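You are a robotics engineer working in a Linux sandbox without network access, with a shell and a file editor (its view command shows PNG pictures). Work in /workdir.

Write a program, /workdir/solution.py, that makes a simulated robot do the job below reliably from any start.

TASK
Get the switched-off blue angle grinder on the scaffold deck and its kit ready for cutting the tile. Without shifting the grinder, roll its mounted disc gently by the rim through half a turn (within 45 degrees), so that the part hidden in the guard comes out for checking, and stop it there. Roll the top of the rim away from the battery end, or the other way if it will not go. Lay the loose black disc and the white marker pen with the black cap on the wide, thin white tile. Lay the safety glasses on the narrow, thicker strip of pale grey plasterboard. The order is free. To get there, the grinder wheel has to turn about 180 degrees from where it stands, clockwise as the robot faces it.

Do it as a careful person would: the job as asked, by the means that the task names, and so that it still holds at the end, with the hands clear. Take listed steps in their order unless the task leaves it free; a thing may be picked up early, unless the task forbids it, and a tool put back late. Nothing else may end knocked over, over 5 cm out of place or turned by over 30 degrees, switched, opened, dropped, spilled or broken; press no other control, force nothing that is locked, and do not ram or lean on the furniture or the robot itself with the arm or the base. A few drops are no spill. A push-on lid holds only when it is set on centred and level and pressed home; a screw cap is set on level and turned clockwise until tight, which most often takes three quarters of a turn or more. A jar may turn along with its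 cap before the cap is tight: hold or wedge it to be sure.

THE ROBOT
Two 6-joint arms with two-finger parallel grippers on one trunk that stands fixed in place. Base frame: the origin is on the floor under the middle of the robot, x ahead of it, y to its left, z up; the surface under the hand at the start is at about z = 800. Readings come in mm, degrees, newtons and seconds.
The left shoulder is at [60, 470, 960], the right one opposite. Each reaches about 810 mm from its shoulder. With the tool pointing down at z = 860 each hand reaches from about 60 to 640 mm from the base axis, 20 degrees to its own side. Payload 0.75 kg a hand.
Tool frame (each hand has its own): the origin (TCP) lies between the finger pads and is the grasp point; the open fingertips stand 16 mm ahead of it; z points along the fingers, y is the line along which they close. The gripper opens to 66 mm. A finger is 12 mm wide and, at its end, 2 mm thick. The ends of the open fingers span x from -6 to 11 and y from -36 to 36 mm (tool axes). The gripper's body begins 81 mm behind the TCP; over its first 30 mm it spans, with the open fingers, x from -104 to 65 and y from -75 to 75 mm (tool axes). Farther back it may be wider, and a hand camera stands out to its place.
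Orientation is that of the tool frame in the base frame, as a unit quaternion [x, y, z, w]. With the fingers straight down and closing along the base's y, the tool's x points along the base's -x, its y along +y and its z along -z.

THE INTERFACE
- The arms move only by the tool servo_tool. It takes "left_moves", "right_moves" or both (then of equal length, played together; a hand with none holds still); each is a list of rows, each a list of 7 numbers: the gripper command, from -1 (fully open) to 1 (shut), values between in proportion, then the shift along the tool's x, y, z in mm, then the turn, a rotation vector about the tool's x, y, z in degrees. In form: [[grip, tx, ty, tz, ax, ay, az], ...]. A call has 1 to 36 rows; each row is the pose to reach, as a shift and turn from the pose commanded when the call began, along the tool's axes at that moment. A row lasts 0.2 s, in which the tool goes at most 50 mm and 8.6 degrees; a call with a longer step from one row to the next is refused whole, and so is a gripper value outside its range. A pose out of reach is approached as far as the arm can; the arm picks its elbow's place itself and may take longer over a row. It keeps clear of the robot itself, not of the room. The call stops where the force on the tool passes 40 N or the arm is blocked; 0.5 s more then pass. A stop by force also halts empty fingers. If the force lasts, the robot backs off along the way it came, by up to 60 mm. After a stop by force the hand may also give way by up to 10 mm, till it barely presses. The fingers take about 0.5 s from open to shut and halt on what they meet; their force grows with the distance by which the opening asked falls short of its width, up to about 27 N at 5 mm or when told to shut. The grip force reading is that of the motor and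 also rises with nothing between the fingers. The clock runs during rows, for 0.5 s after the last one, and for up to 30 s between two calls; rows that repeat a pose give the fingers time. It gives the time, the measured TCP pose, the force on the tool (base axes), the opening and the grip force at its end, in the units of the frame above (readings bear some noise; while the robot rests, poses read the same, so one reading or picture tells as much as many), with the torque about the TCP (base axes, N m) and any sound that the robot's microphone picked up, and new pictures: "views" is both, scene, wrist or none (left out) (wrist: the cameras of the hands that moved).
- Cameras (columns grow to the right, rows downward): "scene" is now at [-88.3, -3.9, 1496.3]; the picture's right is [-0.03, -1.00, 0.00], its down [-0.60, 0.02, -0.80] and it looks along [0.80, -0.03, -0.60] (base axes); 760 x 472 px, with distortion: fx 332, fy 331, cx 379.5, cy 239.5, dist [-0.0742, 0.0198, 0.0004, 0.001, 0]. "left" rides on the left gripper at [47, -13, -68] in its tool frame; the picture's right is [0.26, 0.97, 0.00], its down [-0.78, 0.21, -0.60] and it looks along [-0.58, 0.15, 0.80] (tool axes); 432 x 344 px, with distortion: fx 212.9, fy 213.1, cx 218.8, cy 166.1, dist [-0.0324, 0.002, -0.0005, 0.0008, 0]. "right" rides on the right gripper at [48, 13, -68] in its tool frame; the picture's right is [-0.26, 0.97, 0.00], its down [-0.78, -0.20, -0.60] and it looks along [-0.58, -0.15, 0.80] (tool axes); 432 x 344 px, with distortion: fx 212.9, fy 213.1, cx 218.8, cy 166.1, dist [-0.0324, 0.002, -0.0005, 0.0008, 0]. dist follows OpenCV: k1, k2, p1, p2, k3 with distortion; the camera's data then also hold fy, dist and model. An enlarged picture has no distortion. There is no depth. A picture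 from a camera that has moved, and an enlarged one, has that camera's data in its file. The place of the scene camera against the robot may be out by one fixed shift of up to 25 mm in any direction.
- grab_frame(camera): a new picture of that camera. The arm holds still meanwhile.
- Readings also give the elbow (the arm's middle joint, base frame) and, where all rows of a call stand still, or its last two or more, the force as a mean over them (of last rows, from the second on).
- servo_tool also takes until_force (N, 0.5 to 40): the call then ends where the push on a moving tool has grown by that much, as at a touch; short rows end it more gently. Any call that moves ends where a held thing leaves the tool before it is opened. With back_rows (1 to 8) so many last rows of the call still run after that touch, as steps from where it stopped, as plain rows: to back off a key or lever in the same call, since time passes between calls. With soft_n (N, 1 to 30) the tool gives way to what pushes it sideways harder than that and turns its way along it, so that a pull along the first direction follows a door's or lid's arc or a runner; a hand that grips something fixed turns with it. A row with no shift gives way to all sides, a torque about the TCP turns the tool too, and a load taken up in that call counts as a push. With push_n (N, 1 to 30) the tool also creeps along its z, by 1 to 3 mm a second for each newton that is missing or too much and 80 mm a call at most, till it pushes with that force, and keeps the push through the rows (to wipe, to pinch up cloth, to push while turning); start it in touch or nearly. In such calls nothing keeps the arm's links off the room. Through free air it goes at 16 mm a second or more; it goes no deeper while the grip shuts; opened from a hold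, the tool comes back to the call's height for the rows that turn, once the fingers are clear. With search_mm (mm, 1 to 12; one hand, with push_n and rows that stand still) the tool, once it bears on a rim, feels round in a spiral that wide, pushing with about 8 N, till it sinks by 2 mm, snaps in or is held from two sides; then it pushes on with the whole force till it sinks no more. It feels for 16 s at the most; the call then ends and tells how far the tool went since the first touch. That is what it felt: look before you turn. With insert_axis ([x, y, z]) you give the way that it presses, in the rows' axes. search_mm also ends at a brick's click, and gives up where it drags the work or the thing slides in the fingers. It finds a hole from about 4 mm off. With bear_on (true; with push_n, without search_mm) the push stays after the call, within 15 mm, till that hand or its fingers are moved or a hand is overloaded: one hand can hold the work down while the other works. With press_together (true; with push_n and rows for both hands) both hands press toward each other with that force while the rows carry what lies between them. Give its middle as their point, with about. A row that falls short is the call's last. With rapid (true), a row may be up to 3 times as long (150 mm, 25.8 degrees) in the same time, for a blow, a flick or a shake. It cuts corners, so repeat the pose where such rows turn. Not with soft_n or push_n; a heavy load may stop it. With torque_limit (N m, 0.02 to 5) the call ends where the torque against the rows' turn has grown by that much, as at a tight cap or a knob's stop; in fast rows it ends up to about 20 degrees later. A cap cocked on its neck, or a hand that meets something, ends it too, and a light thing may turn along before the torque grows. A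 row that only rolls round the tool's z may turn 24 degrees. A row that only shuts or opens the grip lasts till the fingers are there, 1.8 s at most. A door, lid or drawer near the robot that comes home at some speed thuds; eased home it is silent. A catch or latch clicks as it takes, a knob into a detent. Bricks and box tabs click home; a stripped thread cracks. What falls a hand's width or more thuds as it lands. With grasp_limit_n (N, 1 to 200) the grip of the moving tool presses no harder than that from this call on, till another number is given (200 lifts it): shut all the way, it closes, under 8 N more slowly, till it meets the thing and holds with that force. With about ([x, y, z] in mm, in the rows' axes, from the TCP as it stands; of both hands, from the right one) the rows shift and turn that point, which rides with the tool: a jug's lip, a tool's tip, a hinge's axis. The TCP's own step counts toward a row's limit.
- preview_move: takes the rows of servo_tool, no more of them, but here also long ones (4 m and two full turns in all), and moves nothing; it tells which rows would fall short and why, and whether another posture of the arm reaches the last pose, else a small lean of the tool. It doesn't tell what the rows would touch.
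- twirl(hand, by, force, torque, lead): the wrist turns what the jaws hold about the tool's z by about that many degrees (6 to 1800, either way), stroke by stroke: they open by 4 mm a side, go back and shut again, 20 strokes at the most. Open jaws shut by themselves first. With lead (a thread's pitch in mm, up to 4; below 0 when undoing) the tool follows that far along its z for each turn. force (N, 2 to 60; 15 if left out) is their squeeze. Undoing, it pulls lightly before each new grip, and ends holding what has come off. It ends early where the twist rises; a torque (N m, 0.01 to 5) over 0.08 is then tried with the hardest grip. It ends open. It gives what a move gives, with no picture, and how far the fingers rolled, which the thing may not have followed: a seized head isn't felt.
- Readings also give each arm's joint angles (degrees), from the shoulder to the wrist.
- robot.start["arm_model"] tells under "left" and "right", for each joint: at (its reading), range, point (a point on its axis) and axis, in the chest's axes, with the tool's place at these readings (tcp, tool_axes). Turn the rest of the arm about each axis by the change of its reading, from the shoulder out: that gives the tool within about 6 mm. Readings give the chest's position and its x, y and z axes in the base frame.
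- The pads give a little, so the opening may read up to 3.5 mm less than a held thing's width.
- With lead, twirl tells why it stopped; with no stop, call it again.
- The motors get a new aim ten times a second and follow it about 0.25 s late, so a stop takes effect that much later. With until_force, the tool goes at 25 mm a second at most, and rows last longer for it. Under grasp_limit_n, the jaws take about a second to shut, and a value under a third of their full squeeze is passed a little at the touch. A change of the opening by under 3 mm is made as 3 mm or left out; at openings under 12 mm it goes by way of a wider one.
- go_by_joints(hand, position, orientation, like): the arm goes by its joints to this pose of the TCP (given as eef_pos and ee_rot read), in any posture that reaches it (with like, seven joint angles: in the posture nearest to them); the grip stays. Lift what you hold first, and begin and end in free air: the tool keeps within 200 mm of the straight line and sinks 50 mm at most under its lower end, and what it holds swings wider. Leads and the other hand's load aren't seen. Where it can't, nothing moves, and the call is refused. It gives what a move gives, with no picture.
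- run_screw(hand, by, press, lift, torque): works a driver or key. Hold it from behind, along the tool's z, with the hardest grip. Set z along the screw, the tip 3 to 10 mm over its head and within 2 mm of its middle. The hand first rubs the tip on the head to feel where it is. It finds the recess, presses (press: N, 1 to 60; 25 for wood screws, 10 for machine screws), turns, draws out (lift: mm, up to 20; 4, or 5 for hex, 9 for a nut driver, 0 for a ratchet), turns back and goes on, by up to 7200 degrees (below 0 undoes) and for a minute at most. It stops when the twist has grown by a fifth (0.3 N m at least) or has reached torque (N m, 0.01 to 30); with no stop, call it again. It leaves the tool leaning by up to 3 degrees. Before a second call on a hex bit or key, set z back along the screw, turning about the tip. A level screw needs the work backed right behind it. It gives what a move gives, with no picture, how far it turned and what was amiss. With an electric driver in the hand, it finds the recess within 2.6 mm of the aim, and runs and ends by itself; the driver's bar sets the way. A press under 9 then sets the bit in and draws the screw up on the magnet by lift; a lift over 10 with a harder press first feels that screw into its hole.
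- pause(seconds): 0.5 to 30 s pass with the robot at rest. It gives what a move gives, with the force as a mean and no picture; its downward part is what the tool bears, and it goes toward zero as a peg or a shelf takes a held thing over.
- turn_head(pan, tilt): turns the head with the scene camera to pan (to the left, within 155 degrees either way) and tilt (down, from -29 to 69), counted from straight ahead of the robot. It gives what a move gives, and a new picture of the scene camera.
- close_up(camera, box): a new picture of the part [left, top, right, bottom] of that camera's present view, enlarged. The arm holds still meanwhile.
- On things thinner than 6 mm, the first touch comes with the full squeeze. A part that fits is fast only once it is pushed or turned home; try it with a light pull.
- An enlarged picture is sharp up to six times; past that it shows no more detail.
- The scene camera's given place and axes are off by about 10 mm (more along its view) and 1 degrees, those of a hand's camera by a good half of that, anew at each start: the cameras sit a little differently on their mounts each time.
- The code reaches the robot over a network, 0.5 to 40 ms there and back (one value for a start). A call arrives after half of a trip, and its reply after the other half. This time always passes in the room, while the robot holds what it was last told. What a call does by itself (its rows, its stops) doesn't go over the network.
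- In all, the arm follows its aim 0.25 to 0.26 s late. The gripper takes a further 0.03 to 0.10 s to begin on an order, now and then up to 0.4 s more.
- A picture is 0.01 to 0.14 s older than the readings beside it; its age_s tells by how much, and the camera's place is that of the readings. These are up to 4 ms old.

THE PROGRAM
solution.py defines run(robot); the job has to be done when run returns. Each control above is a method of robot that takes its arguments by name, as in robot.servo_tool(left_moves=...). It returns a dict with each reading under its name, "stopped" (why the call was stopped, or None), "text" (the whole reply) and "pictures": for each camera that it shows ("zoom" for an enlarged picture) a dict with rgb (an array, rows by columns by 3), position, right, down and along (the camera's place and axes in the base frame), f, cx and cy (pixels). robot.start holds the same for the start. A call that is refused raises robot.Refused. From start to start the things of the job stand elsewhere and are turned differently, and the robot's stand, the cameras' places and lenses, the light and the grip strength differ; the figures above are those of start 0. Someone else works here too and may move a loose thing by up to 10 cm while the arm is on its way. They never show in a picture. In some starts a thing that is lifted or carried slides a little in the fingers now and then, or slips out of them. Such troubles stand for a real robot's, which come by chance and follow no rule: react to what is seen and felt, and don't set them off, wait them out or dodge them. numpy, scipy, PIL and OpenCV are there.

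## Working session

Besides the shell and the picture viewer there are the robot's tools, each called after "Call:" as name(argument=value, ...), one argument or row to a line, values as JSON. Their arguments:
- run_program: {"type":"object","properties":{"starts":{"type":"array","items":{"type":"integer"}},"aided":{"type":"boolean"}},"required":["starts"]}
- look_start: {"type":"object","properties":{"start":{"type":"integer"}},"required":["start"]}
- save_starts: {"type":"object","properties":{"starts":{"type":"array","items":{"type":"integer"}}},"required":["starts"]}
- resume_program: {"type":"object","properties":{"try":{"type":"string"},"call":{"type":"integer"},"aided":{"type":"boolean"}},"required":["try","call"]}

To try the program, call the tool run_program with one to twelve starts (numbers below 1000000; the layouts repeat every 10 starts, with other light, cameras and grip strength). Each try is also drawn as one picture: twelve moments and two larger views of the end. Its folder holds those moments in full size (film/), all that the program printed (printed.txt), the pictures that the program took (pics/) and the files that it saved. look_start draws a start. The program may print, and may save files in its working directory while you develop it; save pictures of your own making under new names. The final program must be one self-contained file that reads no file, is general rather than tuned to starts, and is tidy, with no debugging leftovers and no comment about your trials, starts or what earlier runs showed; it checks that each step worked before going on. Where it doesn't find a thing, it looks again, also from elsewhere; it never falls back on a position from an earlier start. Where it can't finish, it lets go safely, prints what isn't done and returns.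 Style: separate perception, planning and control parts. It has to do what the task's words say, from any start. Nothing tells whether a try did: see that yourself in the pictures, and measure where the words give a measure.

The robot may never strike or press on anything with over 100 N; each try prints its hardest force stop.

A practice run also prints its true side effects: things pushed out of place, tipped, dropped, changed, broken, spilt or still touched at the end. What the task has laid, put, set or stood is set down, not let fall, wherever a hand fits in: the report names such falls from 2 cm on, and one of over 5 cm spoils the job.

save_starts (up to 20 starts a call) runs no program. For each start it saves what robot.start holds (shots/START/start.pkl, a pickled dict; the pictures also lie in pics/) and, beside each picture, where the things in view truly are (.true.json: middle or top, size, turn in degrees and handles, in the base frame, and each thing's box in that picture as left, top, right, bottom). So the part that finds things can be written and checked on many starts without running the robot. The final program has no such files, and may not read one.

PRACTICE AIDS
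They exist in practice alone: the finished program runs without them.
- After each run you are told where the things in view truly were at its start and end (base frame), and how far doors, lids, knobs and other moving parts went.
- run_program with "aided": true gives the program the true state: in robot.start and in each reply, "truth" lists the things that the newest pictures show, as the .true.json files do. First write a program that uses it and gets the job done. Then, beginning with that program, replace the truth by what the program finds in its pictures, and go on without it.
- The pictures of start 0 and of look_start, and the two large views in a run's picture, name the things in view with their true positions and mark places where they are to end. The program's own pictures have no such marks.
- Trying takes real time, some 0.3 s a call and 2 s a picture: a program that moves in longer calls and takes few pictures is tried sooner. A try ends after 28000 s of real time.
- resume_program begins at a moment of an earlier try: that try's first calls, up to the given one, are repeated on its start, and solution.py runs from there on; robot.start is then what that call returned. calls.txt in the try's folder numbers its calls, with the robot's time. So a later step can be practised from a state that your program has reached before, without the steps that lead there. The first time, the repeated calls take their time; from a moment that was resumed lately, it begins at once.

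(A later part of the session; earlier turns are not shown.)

View /workdir/tmp/m1.png

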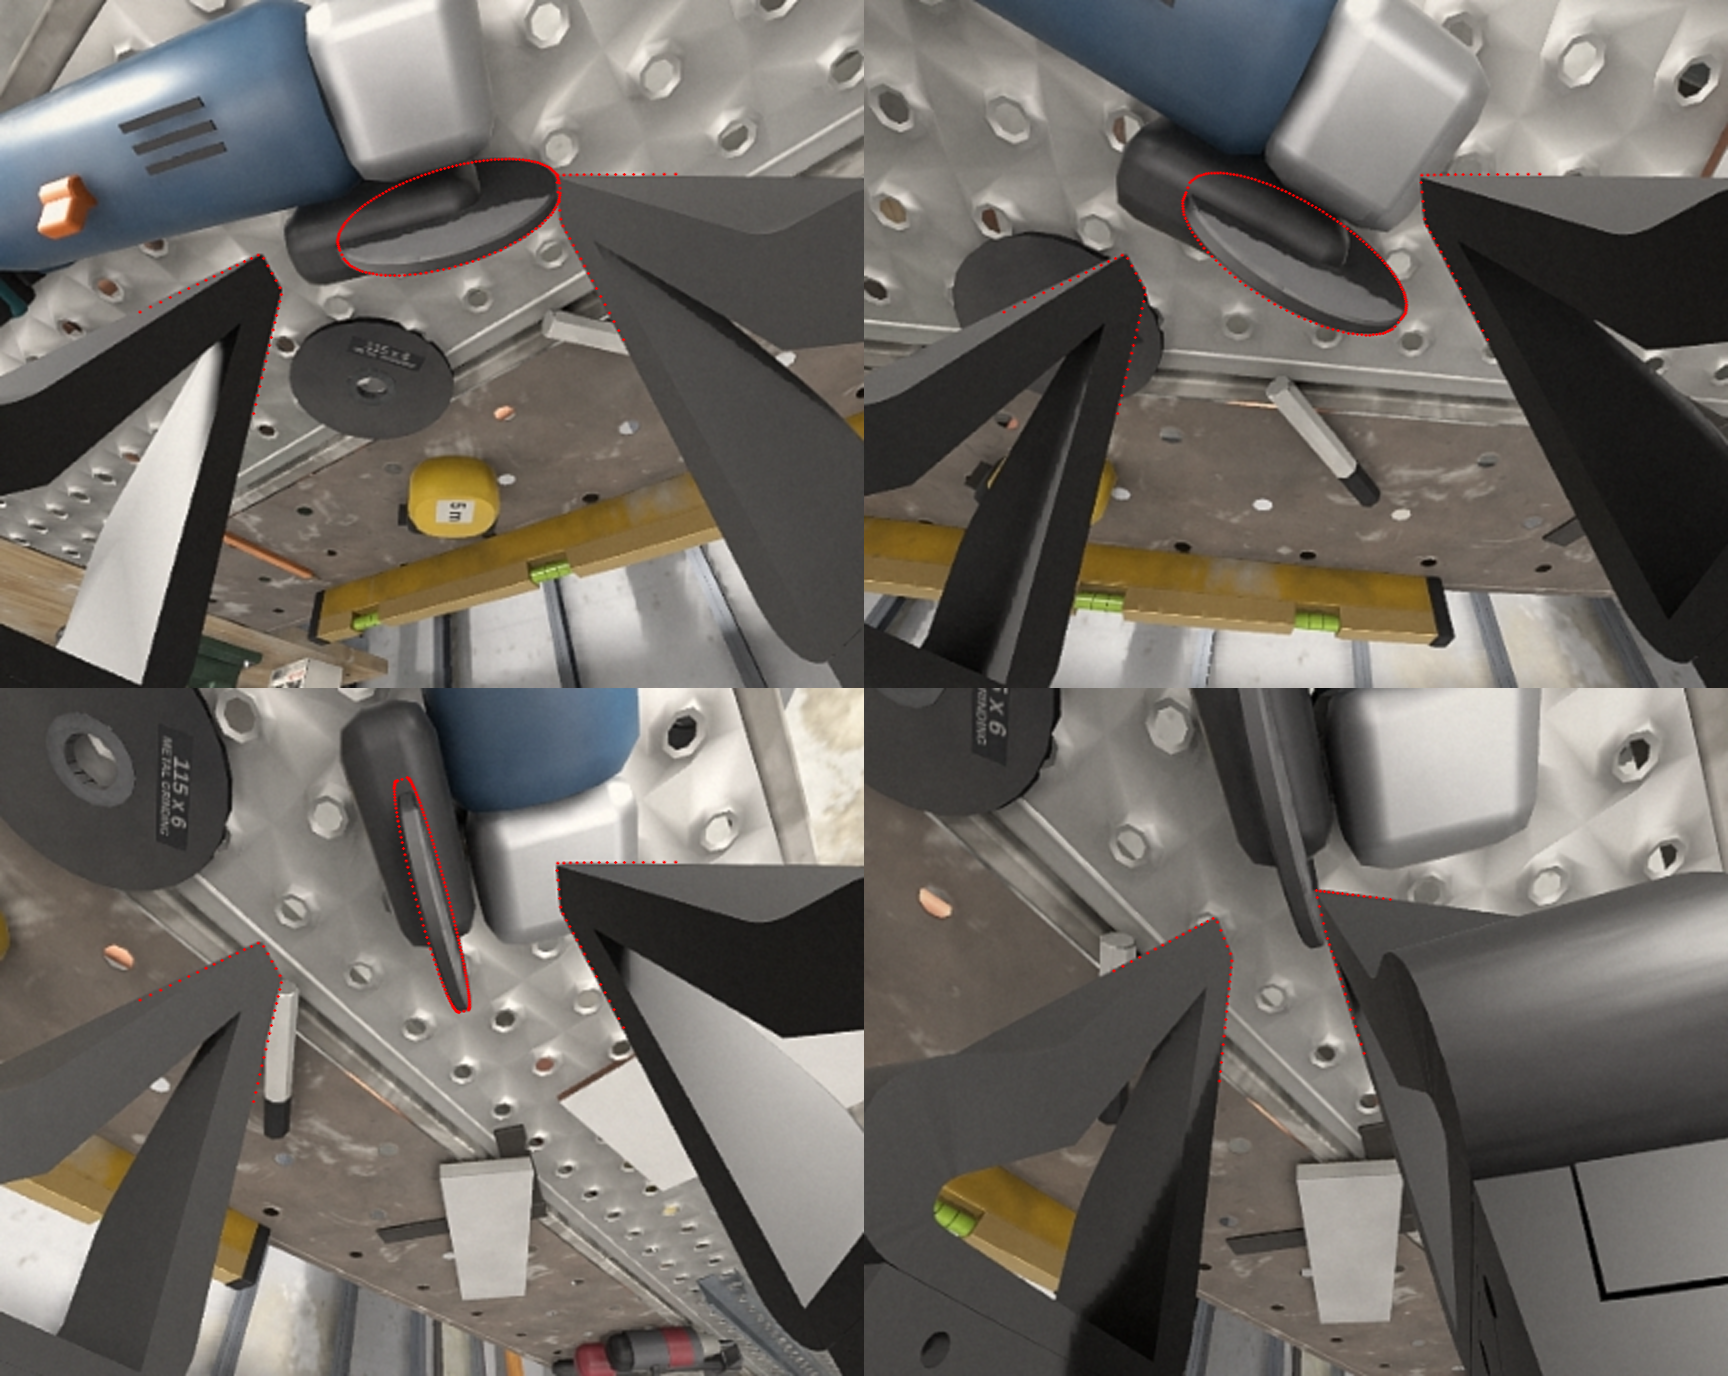

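```bash
cd /workdir && ls && cat build.sh && wc -l src/* && cat src/a_base.py src/b_camera.py src/c_fit.py
```

```text
__pycache__
build.sh
core.py
dev.py
dev_tail.py
harness.py
lib0.py
mont.py
objv.py
ov.py
pics
runs
shots
solution.py
src
start0
t1.py
t10.py
t11.py
t12.py
t13.py
t14.py
t15.py
t2.py
t3.py
t4.py
t5.py
t6.py
t7.py
t8.py
t9.py
tab.py
tmp
#!/bin/bash
cd /workdir; cat src/[a-y]_*.py > core.py
  157 src/a_base.py
  124 src/b_camera.py
  130 src/c_fit.py
  251 src/d_calib.py
   84 src/e_shapes.py
   95 src/f_find.py
  267 src/g_plan.py
  145 src/h_control.py
  139 src/i_job.py
 1392 total
"""Get an angle grinder and its kit ready for cutting a tile.

The program has four parts: geometry, perception, planning and control.
Lengths are in mm, angles in degrees, and places in the robot's base frame.
"""
import copy
import itertools
from dataclasses import dataclass, field

import cv2
import numpy as np
from scipy import ndimage
from scipy.optimize import least_squares
from scipy.spatial import cKDTree
from scipy.spatial.transform import Rotation

# =============================================================================
# Geometry
# =============================================================================

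DECK_Z = 800.0
UP = np.array([0.0, 0.0, 1.0])
TOOL_DOWN = np.diag([-1.0, 1.0, -1.0])
HANDS = ("left", "right")


def unit(vectors):
    vectors = np.asarray(vectors, float)
    return vectors / np.maximum(np.linalg.norm(vectors, axis=-1, keepdims=True), 1e-12)


def heading(angle):
    """The level unit vector(s) that point at this angle from the base's x."""
    angle = np.radians(angle)
    return np.stack([np.cos(angle), np.sin(angle), np.zeros_like(angle)], -1)


def bearing(vector):
    return float(np.degrees(np.arctan2(vector[1], vector[0])))


def wrap(angle, period=360.0):
    return (angle + period / 2) % period - period / 2


def turn(vector):
    """The rotation matrix of a rotation vector."""
    return cv2.Rodrigues(np.radians(np.asarray(vector, float)))[0]


def turn_of(matrix):
    """The rotation vector of a rotation matrix."""
    return Rotation.from_matrix(matrix).as_rotvec(degrees=True)


def at_height(point, z):
    return np.array([point[0], point[1], z], float)


def level_distance(a, b):
    return float(np.hypot(a[0] - b[0], a[1] - b[1]))


def nearest_rotation(matrix):
    u, _, vt = np.linalg.svd(np.asarray(matrix, float))
    return u @ vt


@dataclass
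class Pose:
    """A place and a set of axes (the columns of `axes`)."""
    place: np.ndarray
    axes: np.ndarray

    @staticmethod
    def level(place, yaw=0.0):
        return Pose(np.array(place, float), turn(UP * yaw))

    @property
    def yaw(self):
        return bearing(self.axes[:, 0])

    def apply(self, points):
        return np.asarray(points, float) @ self.axes.T + self.place

    def local(self, points):
        return (np.asarray(points, float) - self.place) @ self.axes

    def inverse(self):
        return Pose(-self.axes.T @ self.place, self.axes.T)

    def shifted(self, shift):
        return Pose(self.place + shift, self.axes)

    def turned(self, vector, about=None):
        about = self.place if about is None else about
        rotation = turn(vector)
        return Pose(about + rotation @ (self.place - about), rotation @ self.axes)

    def __matmul__(self, other):
        return Pose(self.apply(other.place), self.axes @ other.axes)


class ArmModel:
    """Kinematics of one arm, from the model that the robot hands over."""
    JOINTS = (0, 1, 3, 4, 5, 6)

    def __init__(self, start, hand):
        model = start["arm_model"][hand]
        chest = Pose(np.array(start["chest position"], float), np.array(start["chest axes"], float).T)
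        self.zero = self.pick(model["at"])
        self.limits = self.pick(model["range"])
        self.points = chest.apply(self.pick(model["point"]))
        self.axes = unit(self.pick(model["axis"])) @ chest.axes.T
        self.tool = chest @ Pose(np.array(model["tcp"], float), nearest_rotation(model["tool_axes"]).T)
        self.shoulder, elbow, wrist = self.points[[1, 2, 4]]
        self.span = np.linalg.norm(elbow - self.shoulder) + np.linalg.norm(wrist - elbow)
        self.hand_length = np.linalg.norm(self.tool.place - wrist)

    def pick(self, per_joint):
        return np.array([per_joint[i] for i in self.JOINTS], float)

    def forward(self, angles):
        """The tool's pose, and a point on and the axis of each joint."""
        link = Pose(np.zeros(3), np.eye(3))
        points, axes = [], []
        for point, axis, change in zip(self.points, self.axes, angles - self.zero):
            points.append(link.apply(point))
            axes.append(link.axes @ axis)
            rotation = turn(axis * change)
            link = link @ Pose(point - rotation @ point, rotation)
        return link @ self.tool, np.array(points), np.array(axes)

    def wrist(self, pose):
        return pose.place - self.hand_length * pose.axes[:, 2]

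    def slack(self, pose):
        """How far the arm is from being stretched at this pose of the tool."""
        return self.span - np.linalg.norm(self.wrist(pose) - self.shoulder)

    def inverse(self, pose, angles):
        """The joint angles near `angles` that reach a pose, or None."""
        for _ in range(20):
            now, points, axes = self.forward(angles)
            error = np.r_[pose.place - now.place, 3.0 * turn_of(pose.axes @ now.axes.T)]
            if np.linalg.norm(error) < 0.5:
                return angles
            jacobian = np.r_[np.radians(np.cross(axes, now.place - points).T), 3.0 * axes.T]
            step = np.linalg.solve(jacobian.T @ jacobian + 1e-3 * np.eye(6), jacobian.T @ error)
            angles = angles + step * min(1.0, 25.0 / np.abs(step).max())
        return None

    def margin(self, angles):
        """How far the nearest joint is from the end of its range."""
        return min((angles - self.limits[:, 0]).min(), (self.limits[:, 1] - angles).min())


# =============================================================================
# Perception: cameras and their calibration
# =============================================================================

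class View:
    """A picture together with the camera that took it."""

    def __init__(self, picture, camera):
        self.camera = camera
        self.rgb = np.asarray(picture["rgb"])
        axes = nearest_rotation([picture["right"], picture["down"], picture["along"]]).T
        self.pose = Pose(np.array(picture["position"], float), axes)
        self.focal = np.array([picture["f"], picture.get("fy", picture["f"])], float)
        self.centre = np.array([picture["cx"], picture["cy"]], float)
        self.lens = np.array(picture.get("dist", np.zeros(5)), float)
        self.size = np.array(self.rgb.shape[1::-1])
        self.screens = []

    def seen_from(self, pose, screens=()):
        """The same picture with another camera pose; `screens` are convex things in the way."""
        view = copy.copy(self)
        view.pose, view.screens = pose, list(screens)
        return view

    def clear(self, screens=(), margin=0.0):
        """A mask of the pixels that nothing known hides."""
        mask = np.ones(self.rgb.shape[:2], np.uint8)
        for corners in [*self.screens, *screens]:
            hull = np.round(cv2.convexHull(self.project(corners).astype(np.float32))).astype(np.int32)
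            cv2.fillConvexPoly(mask, hull, 0)
            cv2.polylines(mask, [hull], True, 0, 1 + 2 * int(margin))
        mask[[0, 1, -2, -1]] = mask[:, [0, 1, -2, -1]] = 0
        return mask

    def _distort(self, xy):
        k1, k2, p1, p2 = self.lens[:4]
        x, y = xy[..., 0], xy[..., 1]
        r2 = x * x + y * y
        gain = 1 + k1 * r2 + k2 * r2 * r2
        return np.stack([x * gain + 2 * p1 * x * y + p2 * (r2 + 2 * x * x),
                         y * gain + 2 * p2 * x * y + p1 * (r2 + 2 * y * y)], -1)

    def project(self, points):
        local = self.pose.local(points)
        xy = np.clip(local[..., :2] / np.maximum(local[..., 2:], 1e-3), -2.0, 2.0)
        return self._distort(xy) * self.focal + self.centre

    def slopes(self, pixels):
        """Pixels as tangents of their angle from the camera's axis."""
        bent = (np.asarray(pixels, float) - self.centre) / self.focal
        xy = bent
        for _ in range(8):
            xy = xy + bent - self._distort(xy)
        return xy

    def on_plane(self, pixels, z):
        xy = self.slopes(pixels)
        rays = np.concatenate([xy, np.ones_like(xy[..., :1])], -1) @ self.pose.axes.T
        return self.pose.place + rays * (z - self.pose.place[2]) / rays[..., 2:]

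    def footprint(self):
        """Middle and half size of the part of the deck that the picture shows well."""
        if self.camera == "scene":
            corners = self.on_plane(self.size * np.array([[0, 0], [1, 0], [0, 1], [1, 1]]), DECK_Z)[:, :2]
            return (corners.max(0) + corners.min(0)) / 2, np.minimum(np.ptp(corners, axis=0) / 2, 400.0)
        height = self.pose.place[2] - DECK_Z
        return (self.pose.place + 0.4 * height * self.pose.axes[:, 2])[:2], min(1.3 * height, 330.0)

    def pixels_per_mm(self, point):
        return self.focal[0] / np.linalg.norm(point - self.pose.place)


class Plan:
    """A picture redrawn as seen from straight above, true to scale at one height."""

    def __init__(self, view, centre, half, step, z):
        self.step, self.z = step, z
        self.corner = np.asarray(centre[:2], float) - half
        counts = np.round(2 * np.broadcast_to(half, 2) / step).astype(int) + 1
        cells = np.stack(np.meshgrid(*map(np.arange, counts), indexing="ij"), -1)
        pixels = view.project(self.places(cells)).astype(np.float32)
        blur = 0.4 * step * view.pixels_per_mm(at_height(centre, z))
        source = cv2.GaussianBlur(view.rgb, (0, 0), blur) if blur > 0.6 else view.rgb
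        self.rgb = cv2.remap(source, pixels, None, cv2.INTER_LINEAR,
                             borderMode=cv2.BORDER_REPLICATE).astype(np.float32)
        self.valid = cv2.remap(view.clear(margin=3), pixels, None, cv2.INTER_NEAREST) > 0
        self.shade = np.log(self.rgb.mean(-1) + 10.0)

    def places(self, cells):
        xy = self.corner + np.asarray(cells, float) * self.step
        return np.concatenate([xy, np.full_like(xy[..., :1], self.z)], -1)

    def cells(self, points):
        return (np.asarray(points, float)[..., :2] - self.corner) / self.step

    def pattern(self):
        """Brightness and warmth of colour, each against its surroundings."""
        warmth = 2.0 * np.log((self.rgb[..., 0] + 10.0) / (self.rgb[..., 2] + 10.0))
        weight = self.valid.astype(np.float32)
        near = [cv2.GaussianBlur(layer * weight, (0, 0), 40.0 / self.step) for layer in (1, self.shade, warmth)]
        layers = [layer - mean / (near[0] + 1e-6) for layer, mean in zip((self.shade, warmth), near[1:])]
        return np.clip(np.dstack(layers), -0.5, 0.5) * weight[..., None]

    def edge_field(self, blur=0.9, faint=0.012):
        """Cosine and sine of twice each edge's direction, fading where there is no edge."""
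        gx, gy = np.gradient(cv2.GaussianBlur(self.shade, (0, 0), blur))
        weight = self.valid / (gx * gx + gy * gy + faint ** 2)
        return ((gx * gx - gy * gy) * weight).astype(np.float32), (2 * gx * gy * weight).astype(np.float32)

    def ring_score(self, edges, radius, width):
        """How well a circle of this radius fits the edges around each cell (1 at best)."""
        reach = int((radius + 3 * width) / self.step)
        x, y = np.mgrid[-reach:reach + 1, -reach:reach + 1] * self.step
        ring = np.exp(-0.5 * ((np.hypot(x, y) - radius) / width) ** 2)
        ring /= ring.sum()
        angle = 2 * np.arctan2(y, x)
        return (correlate(edges[0], ring * np.cos(angle)) + correlate(edges[1], ring * np.sin(angle)))


def correlate(image, kernel):
    return cv2.filter2D(image.astype(np.float32), -1, kernel.astype(np.float32),
                        borderType=cv2.BORDER_CONSTANT)


# =============================================================================
# Perception: fitting a shape to the edges in pictures
# =============================================================================

DARK, BRIGHT, EITHER, WIRE = "dark", "bright", "either", "wire"


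@dataclass
class Part:
    """A convex piece given by its corners, or a wire or open border given by its bends.

    `look` tells how it stands out from what lies around it; a piece without a
    look is not fitted, and only hides edges of the others.
    """
    points: np.ndarray
    look: str = None
    border: bool = False
    width: float = 0.0


def box_corners(xs, ys, zs):
    return np.array([[x, y, z] for x in xs for y in ys for z in zs], float)


def prism_corners(radius, ends, axis, sides=32):
    """The corners of a many-sided prism whose ends lie along one of the three axes."""
    ring = radius * heading(np.arange(sides) * 360.0 / sides)
    return np.roll(np.concatenate([ring + UP * end for end in ends]), axis + 1, axis=1)


def rim(part, pose, view, spacing):
    """Points along a part's outline in a view, and the way it runs there (both in its own frame)."""
    corners = part.points
    if not part.border and part.look != WIRE:
        local = view.pose.local(pose.apply(corners))
        slopes = local[:, :2] / np.maximum(local[:, 2:], 1.0)
        hull = cv2.convexHull(slopes.astype(np.float32), returnPoints=False)
        corners = corners[np.r_[hull[:, 0], hull[0]]]
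    steps = np.diff(corners, axis=0)
    lengths = np.r_[0.0, np.cumsum(np.linalg.norm(steps, axis=1))]
    marks = np.arange(spacing / 2, lengths[-1], spacing)
    side = np.searchsorted(lengths, marks) - 1
    ahead = unit(steps[side])
    return corners[side] + ahead * (marks - lengths[side])[:, None], ahead


def outline(part, pose, view, spacing):
    """Points along a part's outline in a view (own frame), with the picture's normals there."""
    points, ahead = rim(part, pose, view, spacing)
    along = unit(view.project(pose.apply(points + ahead)) - view.project(pose.apply(points)))
    return points, along[:, ::-1] * [1, -1]


def shades_along(view, pixels, normals, offsets):
    """The log brightness on lines across an outline."""
    if not hasattr(view, "shade"):
        view.shade = np.log(cv2.GaussianBlur(view.rgb.astype(np.float32).mean(-1), (0, 0), 0.6) + 10.0)
    lines = pixels[:, None] + offsets[:, None] * normals[:, None]
    beside = normals[:, None, ::-1] * [1, -1]
    return np.mean([cv2.remap(view.shade, (lines + k * beside).astype(np.float32), None, cv2.INTER_LINEAR,
                              borderMode=cv2.BORDER_REPLICATE) for k in (-1, 0, 1)], 0)


def trace(view, part, pixels, normals, scale, reach):
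    """How far along its normal each outline point's edge lies (px), and how strong it is."""
    offsets = np.linspace(-1, 1, 2 * int(3 * reach) + 3) * reach
    if part.look == WIRE:
        half = 0.5 * part.width * scale
        sides = [shades_along(view, pixels, normals, offsets + k * (half + 1.5)) for k in (-1, 1)]
        core = np.mean([shades_along(view, pixels, normals, offsets + k * half) for k in (-0.7, 0, 0.7)], 0)
        strength = 0.5 * (np.minimum(*sides) + np.mean(sides, 0)) - core
    else:
        step = (shades_along(view, pixels, normals, offsets + 1.0)
                - shades_along(view, pixels, normals, offsets - 1.0))
        strength = {DARK: step, BRIGHT: -step, EITHER: np.abs(step)}[part.look]
    best = np.argmax(strength * (1 - 0.4 * (offsets / reach) ** 2), 1)
    return offsets[best], strength[np.arange(len(best)), best]


@dataclass
class Fit:
    """A fitted pose, and the share of the visible outline that the pictures bear out."""
    pose: Pose
    support: float
    count: int


def find_edges(parts, pose, view, reach, spacing):
    """For each visible outline point: its place on the shape, its edge pixel, normal and weight."""
    scale = view.pixels_per_mm(pose.place)
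    clear = view.clear([pose.apply(p.points) for p in parts if p.look is None], 2.0 * scale)
    found = []
    for part in (p for p in parts if p.look):
        points, normals = outline(part, pose, view, spacing)
        pixels = view.project(pose.apply(points))
        keep = ndimage.map_coordinates(clear, pixels.T[::-1], order=0) > 0
        if keep.any():
            offsets, strength = trace(view, part, pixels[keep], normals[keep], scale, max(reach * scale, 2.0))
            least = {DARK: 0.12, WIRE: 0.3}.get(part.look, 0.025)
            found.append(np.c_[points[keep], pixels[keep] + offsets[:, None] * normals[keep], normals[keep],
                               (strength > least) / scale])
    return np.concatenate(found) if found else np.zeros((0, 8))


def fit_shape(parts, guess, views, freedom, reaches=(6.0, 3.0, 1.5), spacing=4.0):
    """Move a shape from a guess till its outline lies on the edges in these views.

    `freedom` is how far each of three turns and three shifts may plausibly go.
    """
    def moved(change):
        change = change * freedom
        return guess.turned(change[:3]).shifted(change[3:])

    def misses(change):
        pose = moved(change)
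        return np.concatenate([((view.project(pose.apply(e[:, :3])) - e[:, 3:5]) * e[:, 5:7]).sum(1) * e[:, 7]
                               for view, e in zip(views, edges)])

    change = np.zeros(6)
    for reach in reaches:
        edges = [find_edges(parts, moved(change), view, reach, spacing) for view in views]
        seen = np.concatenate(edges)[:, 7] > 0
        if seen.sum() < 8:
            return Fit(guess, 0.0, 0)
        tolerance = max(0.2 * reach, 0.4)
        change = least_squares(lambda c: np.r_[np.arcsinh(misses(c) / tolerance), 0.7 * c], change,
                               loss="soft_l1", max_nfev=12).x
    return Fit(moved(change), float(np.mean(seen & (np.abs(misses(change)) < 1.2))), len(seen))
```

```bash
cd /workdir && cat src/d_calib.py src/e_shapes.py
```

```text
# =============================================================================
# Perception: where the hands and the cameras truly are
# =============================================================================

HOLE_Z = DECK_Z + 3.1
OPEN_WIDTH = 66.0
FINGER_END = np.array([4.0, 0.0, 16.0])
FINGER_OUTLINE = np.array([[-12.1, 3.1, -14.4], [-1.2, 0.1, 15.9], [9.0, 0.2, 16.2], [14.2, 12.7, -10.4]])
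FINGER_HULL = np.array([[10, 0, 17], [-2, 0, 17], [20, 24, -30], [24, 0, -30],
                        [-27, 0, -52], [-22, 36, -52], [10, 40, -45]], float)


def both_fingers(points, width):
    """Points of the finger on the tool's +y side, and their mirror image, at this opening."""
    first = points + [0.0, width / 2, 0.0]
    return [first, (first * [1, -1, 1])[::-1]]


def find_holes(view):
    """The pixels of the round holes in the deck, which serve as landmarks."""
    plan = Plan(view, *view.footprint(), 0.65, HOLE_Z)
    edges = plan.edge_field()
    score = np.max([plan.ring_score(edges, radius, 0.55) for radius in (5.6, 6.2, 6.9, 7.7, 8.5)], 0)
    inside = ndimage.minimum_filter(plan.valid, 27, mode="constant")
    peaks = np.argwhere((score == ndimage.maximum_filter(score, 41)) & (score > 0.66) & inside)
    cells = []
    for i, j in peaks:
        cuts = (score[i - 1:i + 2, j], score[i, j - 1:j + 2])
        cells.append(np.add((i, j), [0.5 * (a - c) / (a - 2 * b + c - 1e-9) for a, b, c in cuts]))
    return view.project(plan.places(np.reshape(cells, (-1, 2))))


def lay_over(places, known, first_shift):
    """The slight warp that lays these places on known ones, grown from a first shift."""
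    tree = cKDTree(known)
    middle = places.mean(0)
    terms = np.c_[places - middle, np.ones(len(places))]
    stiff = np.diag([60.0, 60.0, 0.01]) ** 2
    warp = np.array([[0.0, 0.0], [0.0, 0.0], first_shift])
    for reach in (12.0, 12.0, 8.0, 6.0):
        gaps, nearest = tree.query(places + terms @ warp)
        rows = terms[gaps < reach]
        warp = np.linalg.solve(rows.T @ rows + stiff, rows.T @ (known[nearest] - places)[gaps < reach])
    return lambda xy: xy + (xy - middle) @ warp[:2] + warp[2]


def likeness(view, warp, references):
    """How much a view, laid on the deck by this warp, looks like other views (up to 1)."""
    plan = Plan(view, *view.footprint(), 3.0, DECK_Z)
    places = warp(plan.places(np.argwhere(plan.valid))[:, :2])
    own, other = [], []
    for reference in references:
        cells = reference.cells(places).T
        shown = ndimage.map_coordinates(reference.valid, cells, order=0)
        own.append(plan.pattern()[plan.valid][shown])
        other.append(reference.pattern()[tuple(np.round(cells[:, shown]).astype(int))])
    own, other = np.concatenate(own).ravel(), np.concatenate(other).ravel()
    return own @ other / (np.linalg.norm(own) * np.linalg.norm(other) + 1e-9)


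@dataclass
class Sighting:
    """The holes that one picture shows."""
    view: View
    effects: tuple
    slopes: np.ndarray
    holes: np.ndarray
    jitter: np.ndarray = field(default_factory=lambda: np.zeros(6))


class Calibration:
    """Learns where the hands and the cameras truly are, from the holes in the deck.

    The unknowns are each camera's seat on its mount, each joint's offset and
    give under gravity, and the places of the holes. They are fitted together to
    all pictures so far, so every further picture sharpens them.
    """
    HAND_SEAT = np.r_[[0.6] * 3, [8.0] * 3]
    SCENE_SEAT = np.r_[[1.5] * 3, [20.0] * 3]
    JOINTS = np.r_[1.0, 1.0, 1.0, 1.5, 1.5, 2.5, [0.5] * 4, [0.25] * 2]
    JITTER = np.r_[[0.06] * 3, [0.2] * 3]

    def __init__(self, models, mounts):
        self.models, self.mounts = models, mounts
        arm = np.r_[self.HAND_SEAT, self.JOINTS]
        self.spread = np.r_[self.SCENE_SEAT, arm, arm]
        numbers = np.split(np.arange(len(self.spread)), [6, 6 + len(arm)])
        self.slots = dict(zip(("scene", *HANDS), numbers))
        self.values = np.zeros(len(self.spread))
        self.holes = np.zeros((0, 3))
        self.sightings = []
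        self.finger_ends = {}

    def joint_effects(self, hand, angles):
        """The tool's read place, and how each unknown of the joints turns and shifts it."""
        model = self.models[hand]
        tool, points, axes = model.forward(angles)
        moves = np.r_[axes.T, np.radians(np.cross(axes, tool.place - points).T)]
        weight_at = tool.place - 0.6 * model.hand_length * tool.axes[:, 2]
        levers = (np.cross(weight_at - points, -UP) * axes).sum(1)
        give = moves[:, 1:5] * levers[1:5] / [400.0, 300.0, 80.0, 80.0]
        play = moves[:, 3:5] * np.tanh(levers[3:5] / 12.0)
        return tool.place, np.c_[moves, give, play]

    def true_tool(self, hand, read, angles):
        """Where the tool truly is, given its read pose and the joint angles."""
        error = self.joint_effects(hand, angles)[1] @ self.values[self.slots[hand]][6:]
        camera = read.turned(error[:3]).shifted(error[3:]) @ self.mounts[hand] @ self.seat(hand)
        return camera @ self.lookout(hand).inverse()

    def lookout(self, hand):
        """The pose of a hand's camera in the frame of its fingers."""
        camera = self.mounts[hand] @ self.seat(hand)
        if hand in self.finger_ends:
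            return camera.shifted(FINGER_END - camera.apply(self.finger_ends[hand]))
        return camera

    def seat(self, camera):
        values = self.values[self.slots[camera]]
        return Pose(values[3:6], turn(values[:3]))

    def corrected(self, view, angles=None, width=OPEN_WIDTH):
        """A view with its camera where it truly was."""
        effects = None if angles is None else self.joint_effects(view.camera, angles)
        return self._placed(view, self._camera(view, effects)[0], width)

    def learn(self, view, angles=None, width=OPEN_WIDTH, references=()):
        """Take in a picture's holes, and return the view with its camera where it truly was.

        The holes form a regular pattern, so a camera's first picture needs
        `references`, plans of the deck that tell which hole is which.
        """
        seen = self.corrected(view, angles, width)
        pixels = find_holes(seen)
        if len(pixels) < 3:
            return seen
        effects = None if angles is None else self.joint_effects(view.camera, angles)
        numbers = self._match(seen, seen.on_plane(pixels, HOLE_Z)[:, :2], references)
        sighting = Sighting(view, effects, view.slopes(pixels), numbers)
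        self.sightings.append(sighting)
        self._adjust()
        return self._placed(view, self._camera(view, effects, sighting.jitter)[0], width)

    def learn_fingers(self, hand, views):
        """Pin a hand camera's seat to the open fingers, which stand still in all its pictures."""
        mount = self.mounts[hand] @ self.seat(hand)
        view = views[0].seen_from(mount)
        view.rgb = np.median([v.rgb for v in views], 0).astype(np.uint8)
        parts = [Part(points - FINGER_END, DARK, border=True) for points in both_fingers(FINGER_OUTLINE, OPEN_WIDTH)]
        fit = fit_shape(parts, Pose.level(FINGER_END), [view], np.r_[[0.2] * 3, [6.0] * 3],
                        (8.0, 5.0, 3.0, 1.5, 1.0), spacing=1.5)
        if fit.support > 0.8:
            self.finger_ends[hand] = mount.local(fit.pose.place)
            self._adjust()
        return fit

    def _placed(self, view, pose, width):
        if view.camera == "scene":
            return view.seen_from(pose)
        tool = pose @ self.lookout(view.camera).inverse()
        return view.seen_from(pose, [tool.apply(hull) for hull in both_fingers(FINGER_HULL, width)])

    def _camera(self, view, effects, jitter=np.zeros(6)):
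        """The true pose of a view's camera, and its derivative by the unknowns."""
        read = view.pose
        pose = read @ self.seat(view.camera)
        slope = np.kron(np.eye(2), read.axes)
        if effects is not None:
            pivot, moves = effects
            error = moves @ self.values[self.slots[view.camera]][6:]
            pose = pose.turned(error[:3], pivot).shifted(error[3:])
            swing = np.radians(np.cross(moves[:3].T, read.place - pivot).T)
            slope = np.c_[slope, np.r_[moves[:3], moves[3:] + swing]]
        return pose.turned(jitter[:3]).shifted(jitter[3:]), slope

    def _match(self, view, places, references):
        """The number of the known hole at each of these places; the rest become new holes."""
        numbers = np.full(len(places), -1)
        known = self.holes[:, :2]
        if len(known):
            tree = cKDTree(known)
            if references:
                central = places[np.argsort(np.linalg.norm(places - places.mean(0), axis=1))[:2]]
                shifts = [known[n] - p for p in central for n in tree.query_ball_point(p, 80.0)]
            else:
                gaps, nearest = tree.query(places)
                shifts = list((known[nearest] - places)[gaps < 22.0][:8])
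            warps = [lay_over(places, known, shift) for shift in [np.zeros(2), *shifts]]
            merit = np.array([(tree.query(warp(places))[0] < 4.0).mean() for warp in warps])
            if references:
                merit = 0.3 * merit + [likeness(view, warp, references) for warp in warps]
                self.debug = sorted({(round(m, 2), *np.round((w(places) - places).mean(0) / 5) * 5) for m, w in zip(merit, warps)})[::-1]
            places = warps[np.argmax(merit)](places)
            gaps, nearest = tree.query(places)
            numbers = np.where(gaps < 14.0, nearest, -1)
        new = numbers < 0
        numbers[new] = len(self.holes) + np.arange(new.sum())
        self.holes = np.r_[self.holes, np.c_[places[new], np.full(new.sum(), HOLE_Z)]]
        return numbers

    def _adjust(self):
        """Robust Gauss-Newton steps on all the unknowns."""
        first_jitter = len(self.values)
        first_hole = first_jitter + 6 * len(self.sightings)
        for round_number, tolerance in enumerate((10.0, 10.0, 4.0, 2.0, 2.0)):
            rise = (self.holes - HOLE_Z) * UP
            state = np.r_[self.values, np.ravel([s.jitter for s in self.sightings]), rise.ravel()]
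            firm = np.r_[self.spread, np.tile(self.JITTER, len(self.sightings)),
                         np.hypot([1e3, 1e3, 0.7], 1.5 * rise).ravel()] ** -2.0
            normal, pull = np.diag(firm), -firm * state
            for number, sighting in enumerate(self.sightings):
                miss, by_camera, by_hole, slope = self._hole_misses(sighting)
                fresh = round_number == 0 and sighting is self.sightings[-1]
                weight = np.repeat(1 / (1 + (miss ** 2).sum(1) / (300.0 if fresh else tolerance) ** 2), 2)
                rows = np.c_[by_camera @ slope, by_camera, by_hole]
                columns = np.r_[self.slots[sighting.view.camera], first_jitter + 6 * number + np.arange(6),
                                (first_hole + 3 * sighting.holes[:, None] + np.arange(3)).ravel()]
                np.add.at(normal, np.ix_(columns, columns), (rows.T * weight) @ rows)
                np.add.at(pull, columns, (rows.T * weight) @ miss.ravel())
            for hand in self.finger_ends:
                miss, rows = self._finger_miss(hand)
                columns = self.slots[hand][:6]
                normal[np.ix_(columns, columns)] += rows.T @ rows
                pull[columns] += rows.T @ miss
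            step = np.linalg.solve(normal, pull)
            self.values += step[:first_jitter]
            for sighting, change in zip(self.sightings, step[first_jitter:first_hole].reshape(-1, 6)):
                sighting.jitter += change
            self.holes += step[first_hole:].reshape(-1, 3)

    def _finger_miss(self, hand):
        """How far the fingers' end is seen from where the seat puts it, with the derivative."""
        noise = 1.5
        seen = self.finger_ends[hand]
        miss = self.mounts[hand].local(FINGER_END) - self.seat(hand).apply(seen)
        return miss / noise, np.c_[np.radians(np.cross(np.eye(3), seen).T), np.eye(3)] / noise

    def _hole_misses(self, sighting):
        """A picture's misses in units of their noise, with derivatives by camera and holes."""
        pose, slope = self._camera(sighting.view, sighting.effects, sighting.jitter)
        rays = self.holes[sighting.holes] - pose.place
        local = rays @ pose.axes
        depth, slopes = local[:, 2:], local[:, :2] / local[:, 2:]
        noise = np.hypot(0.25 / sighting.view.focal[0], 0.3 / depth)
        by_place = (pose.axes.T[:2] - slopes[:, :, None] * pose.axes[:, 2]) / (depth * noise)[:, :, None]
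        by_turn = np.radians(np.cross(by_place, rays[:, None]))
        by_camera = np.concatenate([by_turn, -by_place], -1).reshape(-1, 6)
        by_hole = np.einsum("ij,iab->iajb", np.eye(len(rays)), by_place).reshape(len(by_camera), -1)
        return (sighting.slopes - slopes) / noise, by_camera, by_hole, slope


# =============================================================================
# Perception: the things of the job, each in a frame that stands under it
# =============================================================================

BLACK, BLUE, PLAIN = "black", "blue", "plain"

DISC_RADIUS, DISC_THICKNESS, BORE_RADIUS = 57.5, 6.0, 11.0
PEN_RADIUS, PEN_HALF_LENGTH = 9.0, 65.0
TILE_HALF, TILE_THICKNESS = np.array([85.0, 100.0]), 7.0
STRIP_HALF, STRIP_THICKNESS = np.array([135.0, 37.5]), 12.5
WHEEL_RADIUS, WHEEL_THICKNESS = 46.0, 4.0
WHEEL_CENTRE = np.array([0.0, 0.0, 51.0])

# The glasses look along their x; the frame runs from one temple's end to the other's.
GLASSES_FRAME = np.array([[-29.7, -40.7, 1.0], [-13.9, 63.2, 3.0], [-8.3, 68.2, 3.6], [2.0, 68.7, 9.1],
                          [16.7, 39.7, 22.9], [21.0, 0.0, 24.1], [17.6, -39.7, 22.4], [5.8, -64.2, 11.6],
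                          [1.0, -67.0, 10.4], [-12.8, -66.0, 5.9], [-18.4, -63.4, 4.0], [-40.4, 39.2, 3.4]])
LENS_FEET = np.array([[35.5, -62.0, 0.0], [44.0, -6.0, 0.0], [44.0, 6.0, 0.0], [35.5, 62.0, 0.0]])


@dataclass(eq=False)
class Shape:
    """What a thing looks like and what room it takes.

    `parts` give its edges, `patches` points of a telling colour, and `blocks`
    the boxes (lowest and highest corner) that it fills. After `period` degrees
    of turn it looks the same again.
    """
    name: str
    parts: list
    patches: dict
    blocks: np.ndarray
    period: float = 360.0

    @property
    def top(self):
        return max(high[2] for _, high in self.blocks)

    @property
    def corners(self):
        return np.concatenate([part.points for part in self.parts])


def rounded_box(xs, ys, zs, bevel):
    sides = (xs, ys, zs)
    return np.concatenate([box_corners(*[side if i == k else np.add(side, (bevel, -bevel))
                                         for i, side in enumerate(sides)]) for k in range(3)])


def slab(name, half, thickness, look, edged_heights):
    inner = [np.arange(10.0 - h, h - 9.0, 15.0) for h in half]
    return Shape(name, [Part(box_corners(*np.outer(half, (-1, 1)), edged_heights), look)],
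                 {PLAIN: box_corners(*inner, [thickness])}, [(np.r_[-half, 0.0], np.r_[half, thickness])], 180.0)


TILE = slab("tile", TILE_HALF, TILE_THICKNESS, EITHER, [TILE_THICKNESS])
STRIP = slab("plasterboard strip", STRIP_HALF, STRIP_THICKNESS, BRIGHT, [0.0, STRIP_THICKNESS])
DISC = Shape("loose disc", [Part(prism_corners(DISC_RADIUS, (0.0, DISC_THICKNESS), 2, 48), DARK)],
             {BLACK: prism_corners(48.0, [DISC_THICKNESS], 2, 16)},
             [((-x, -y, 0.0), (x, y, DISC_THICKNESS)) for x, y in ((57, 22), (43, 43), (22, 57))], period=1.0)
PEN = Shape("marker pen",
            [Part(prism_corners(8.5, (-PEN_HALF_LENGTH, 21.0), 0, 16) + UP * PEN_RADIUS, BRIGHT),
             Part(prism_corners(9.2, (21.0, PEN_HALF_LENGTH), 0, 16) + UP * PEN_RADIUS, DARK)],
            {BLACK: box_corners((30, 43, 56), (-3, 3), [12])},
            [((-PEN_HALF_LENGTH, -PEN_RADIUS, 0.0), (PEN_HALF_LENGTH, PEN_RADIUS, 2 * PEN_RADIUS))])
GLASSES = Shape("safety glasses", [Part(GLASSES_FRAME, WIRE, width=4.5)],
                {BLACK: np.linspace(GLASSES_FRAME[:-1], GLASSES_FRAME[1:], 3, endpoint=False).reshape(-1, 3)},
                [((-43.0, -71.0, 0.0), (46.0, 71.0, 27.0))])

# The grinder's x is the wheel's axis, pointing away from the gear head; its -y runs to the battery.
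GRINDER = Shape("grinder",
                [Part(prism_corners(WHEEL_RADIUS, (-WHEEL_THICKNESS / 2, WHEEL_THICKNESS / 2), 0) + WHEEL_CENTRE, DARK),
                 Part(rounded_box((-12, 12), (-62, 13), (0, 73), 4)),
                 Part(rounded_box((-66, -14), (-24, 25), (0, 72), 5)),
                 Part(rounded_box((-70, -13), (-200, -25), (0, 72), 10))],
                {BLUE: box_corners((-55, -42, -29), (-35, -90, -110, -150, -170), [66]),
                 BLACK: np.array([[0, 35, 45], [0, 38, 55], [-8, -50, 65], [-8, -25, 65], [-8, 0, 65]], float)},
                [((-3, -40, 0), (3, 46, 97)), ((-13, -62, 0), (13, 14, 74)), ((-72, -210, 0), (-12, 28, 73)),
                 ((-56, -145, 0), (-28, -110, 83)), ((-96, -312, 0), (14, -200, 73))])

BASES = {DISC: TILE, PEN: TILE, GLASSES: STRIP}
THINGS = (TILE, STRIP, GRINDER, DISC, PEN, GLASSES)
```

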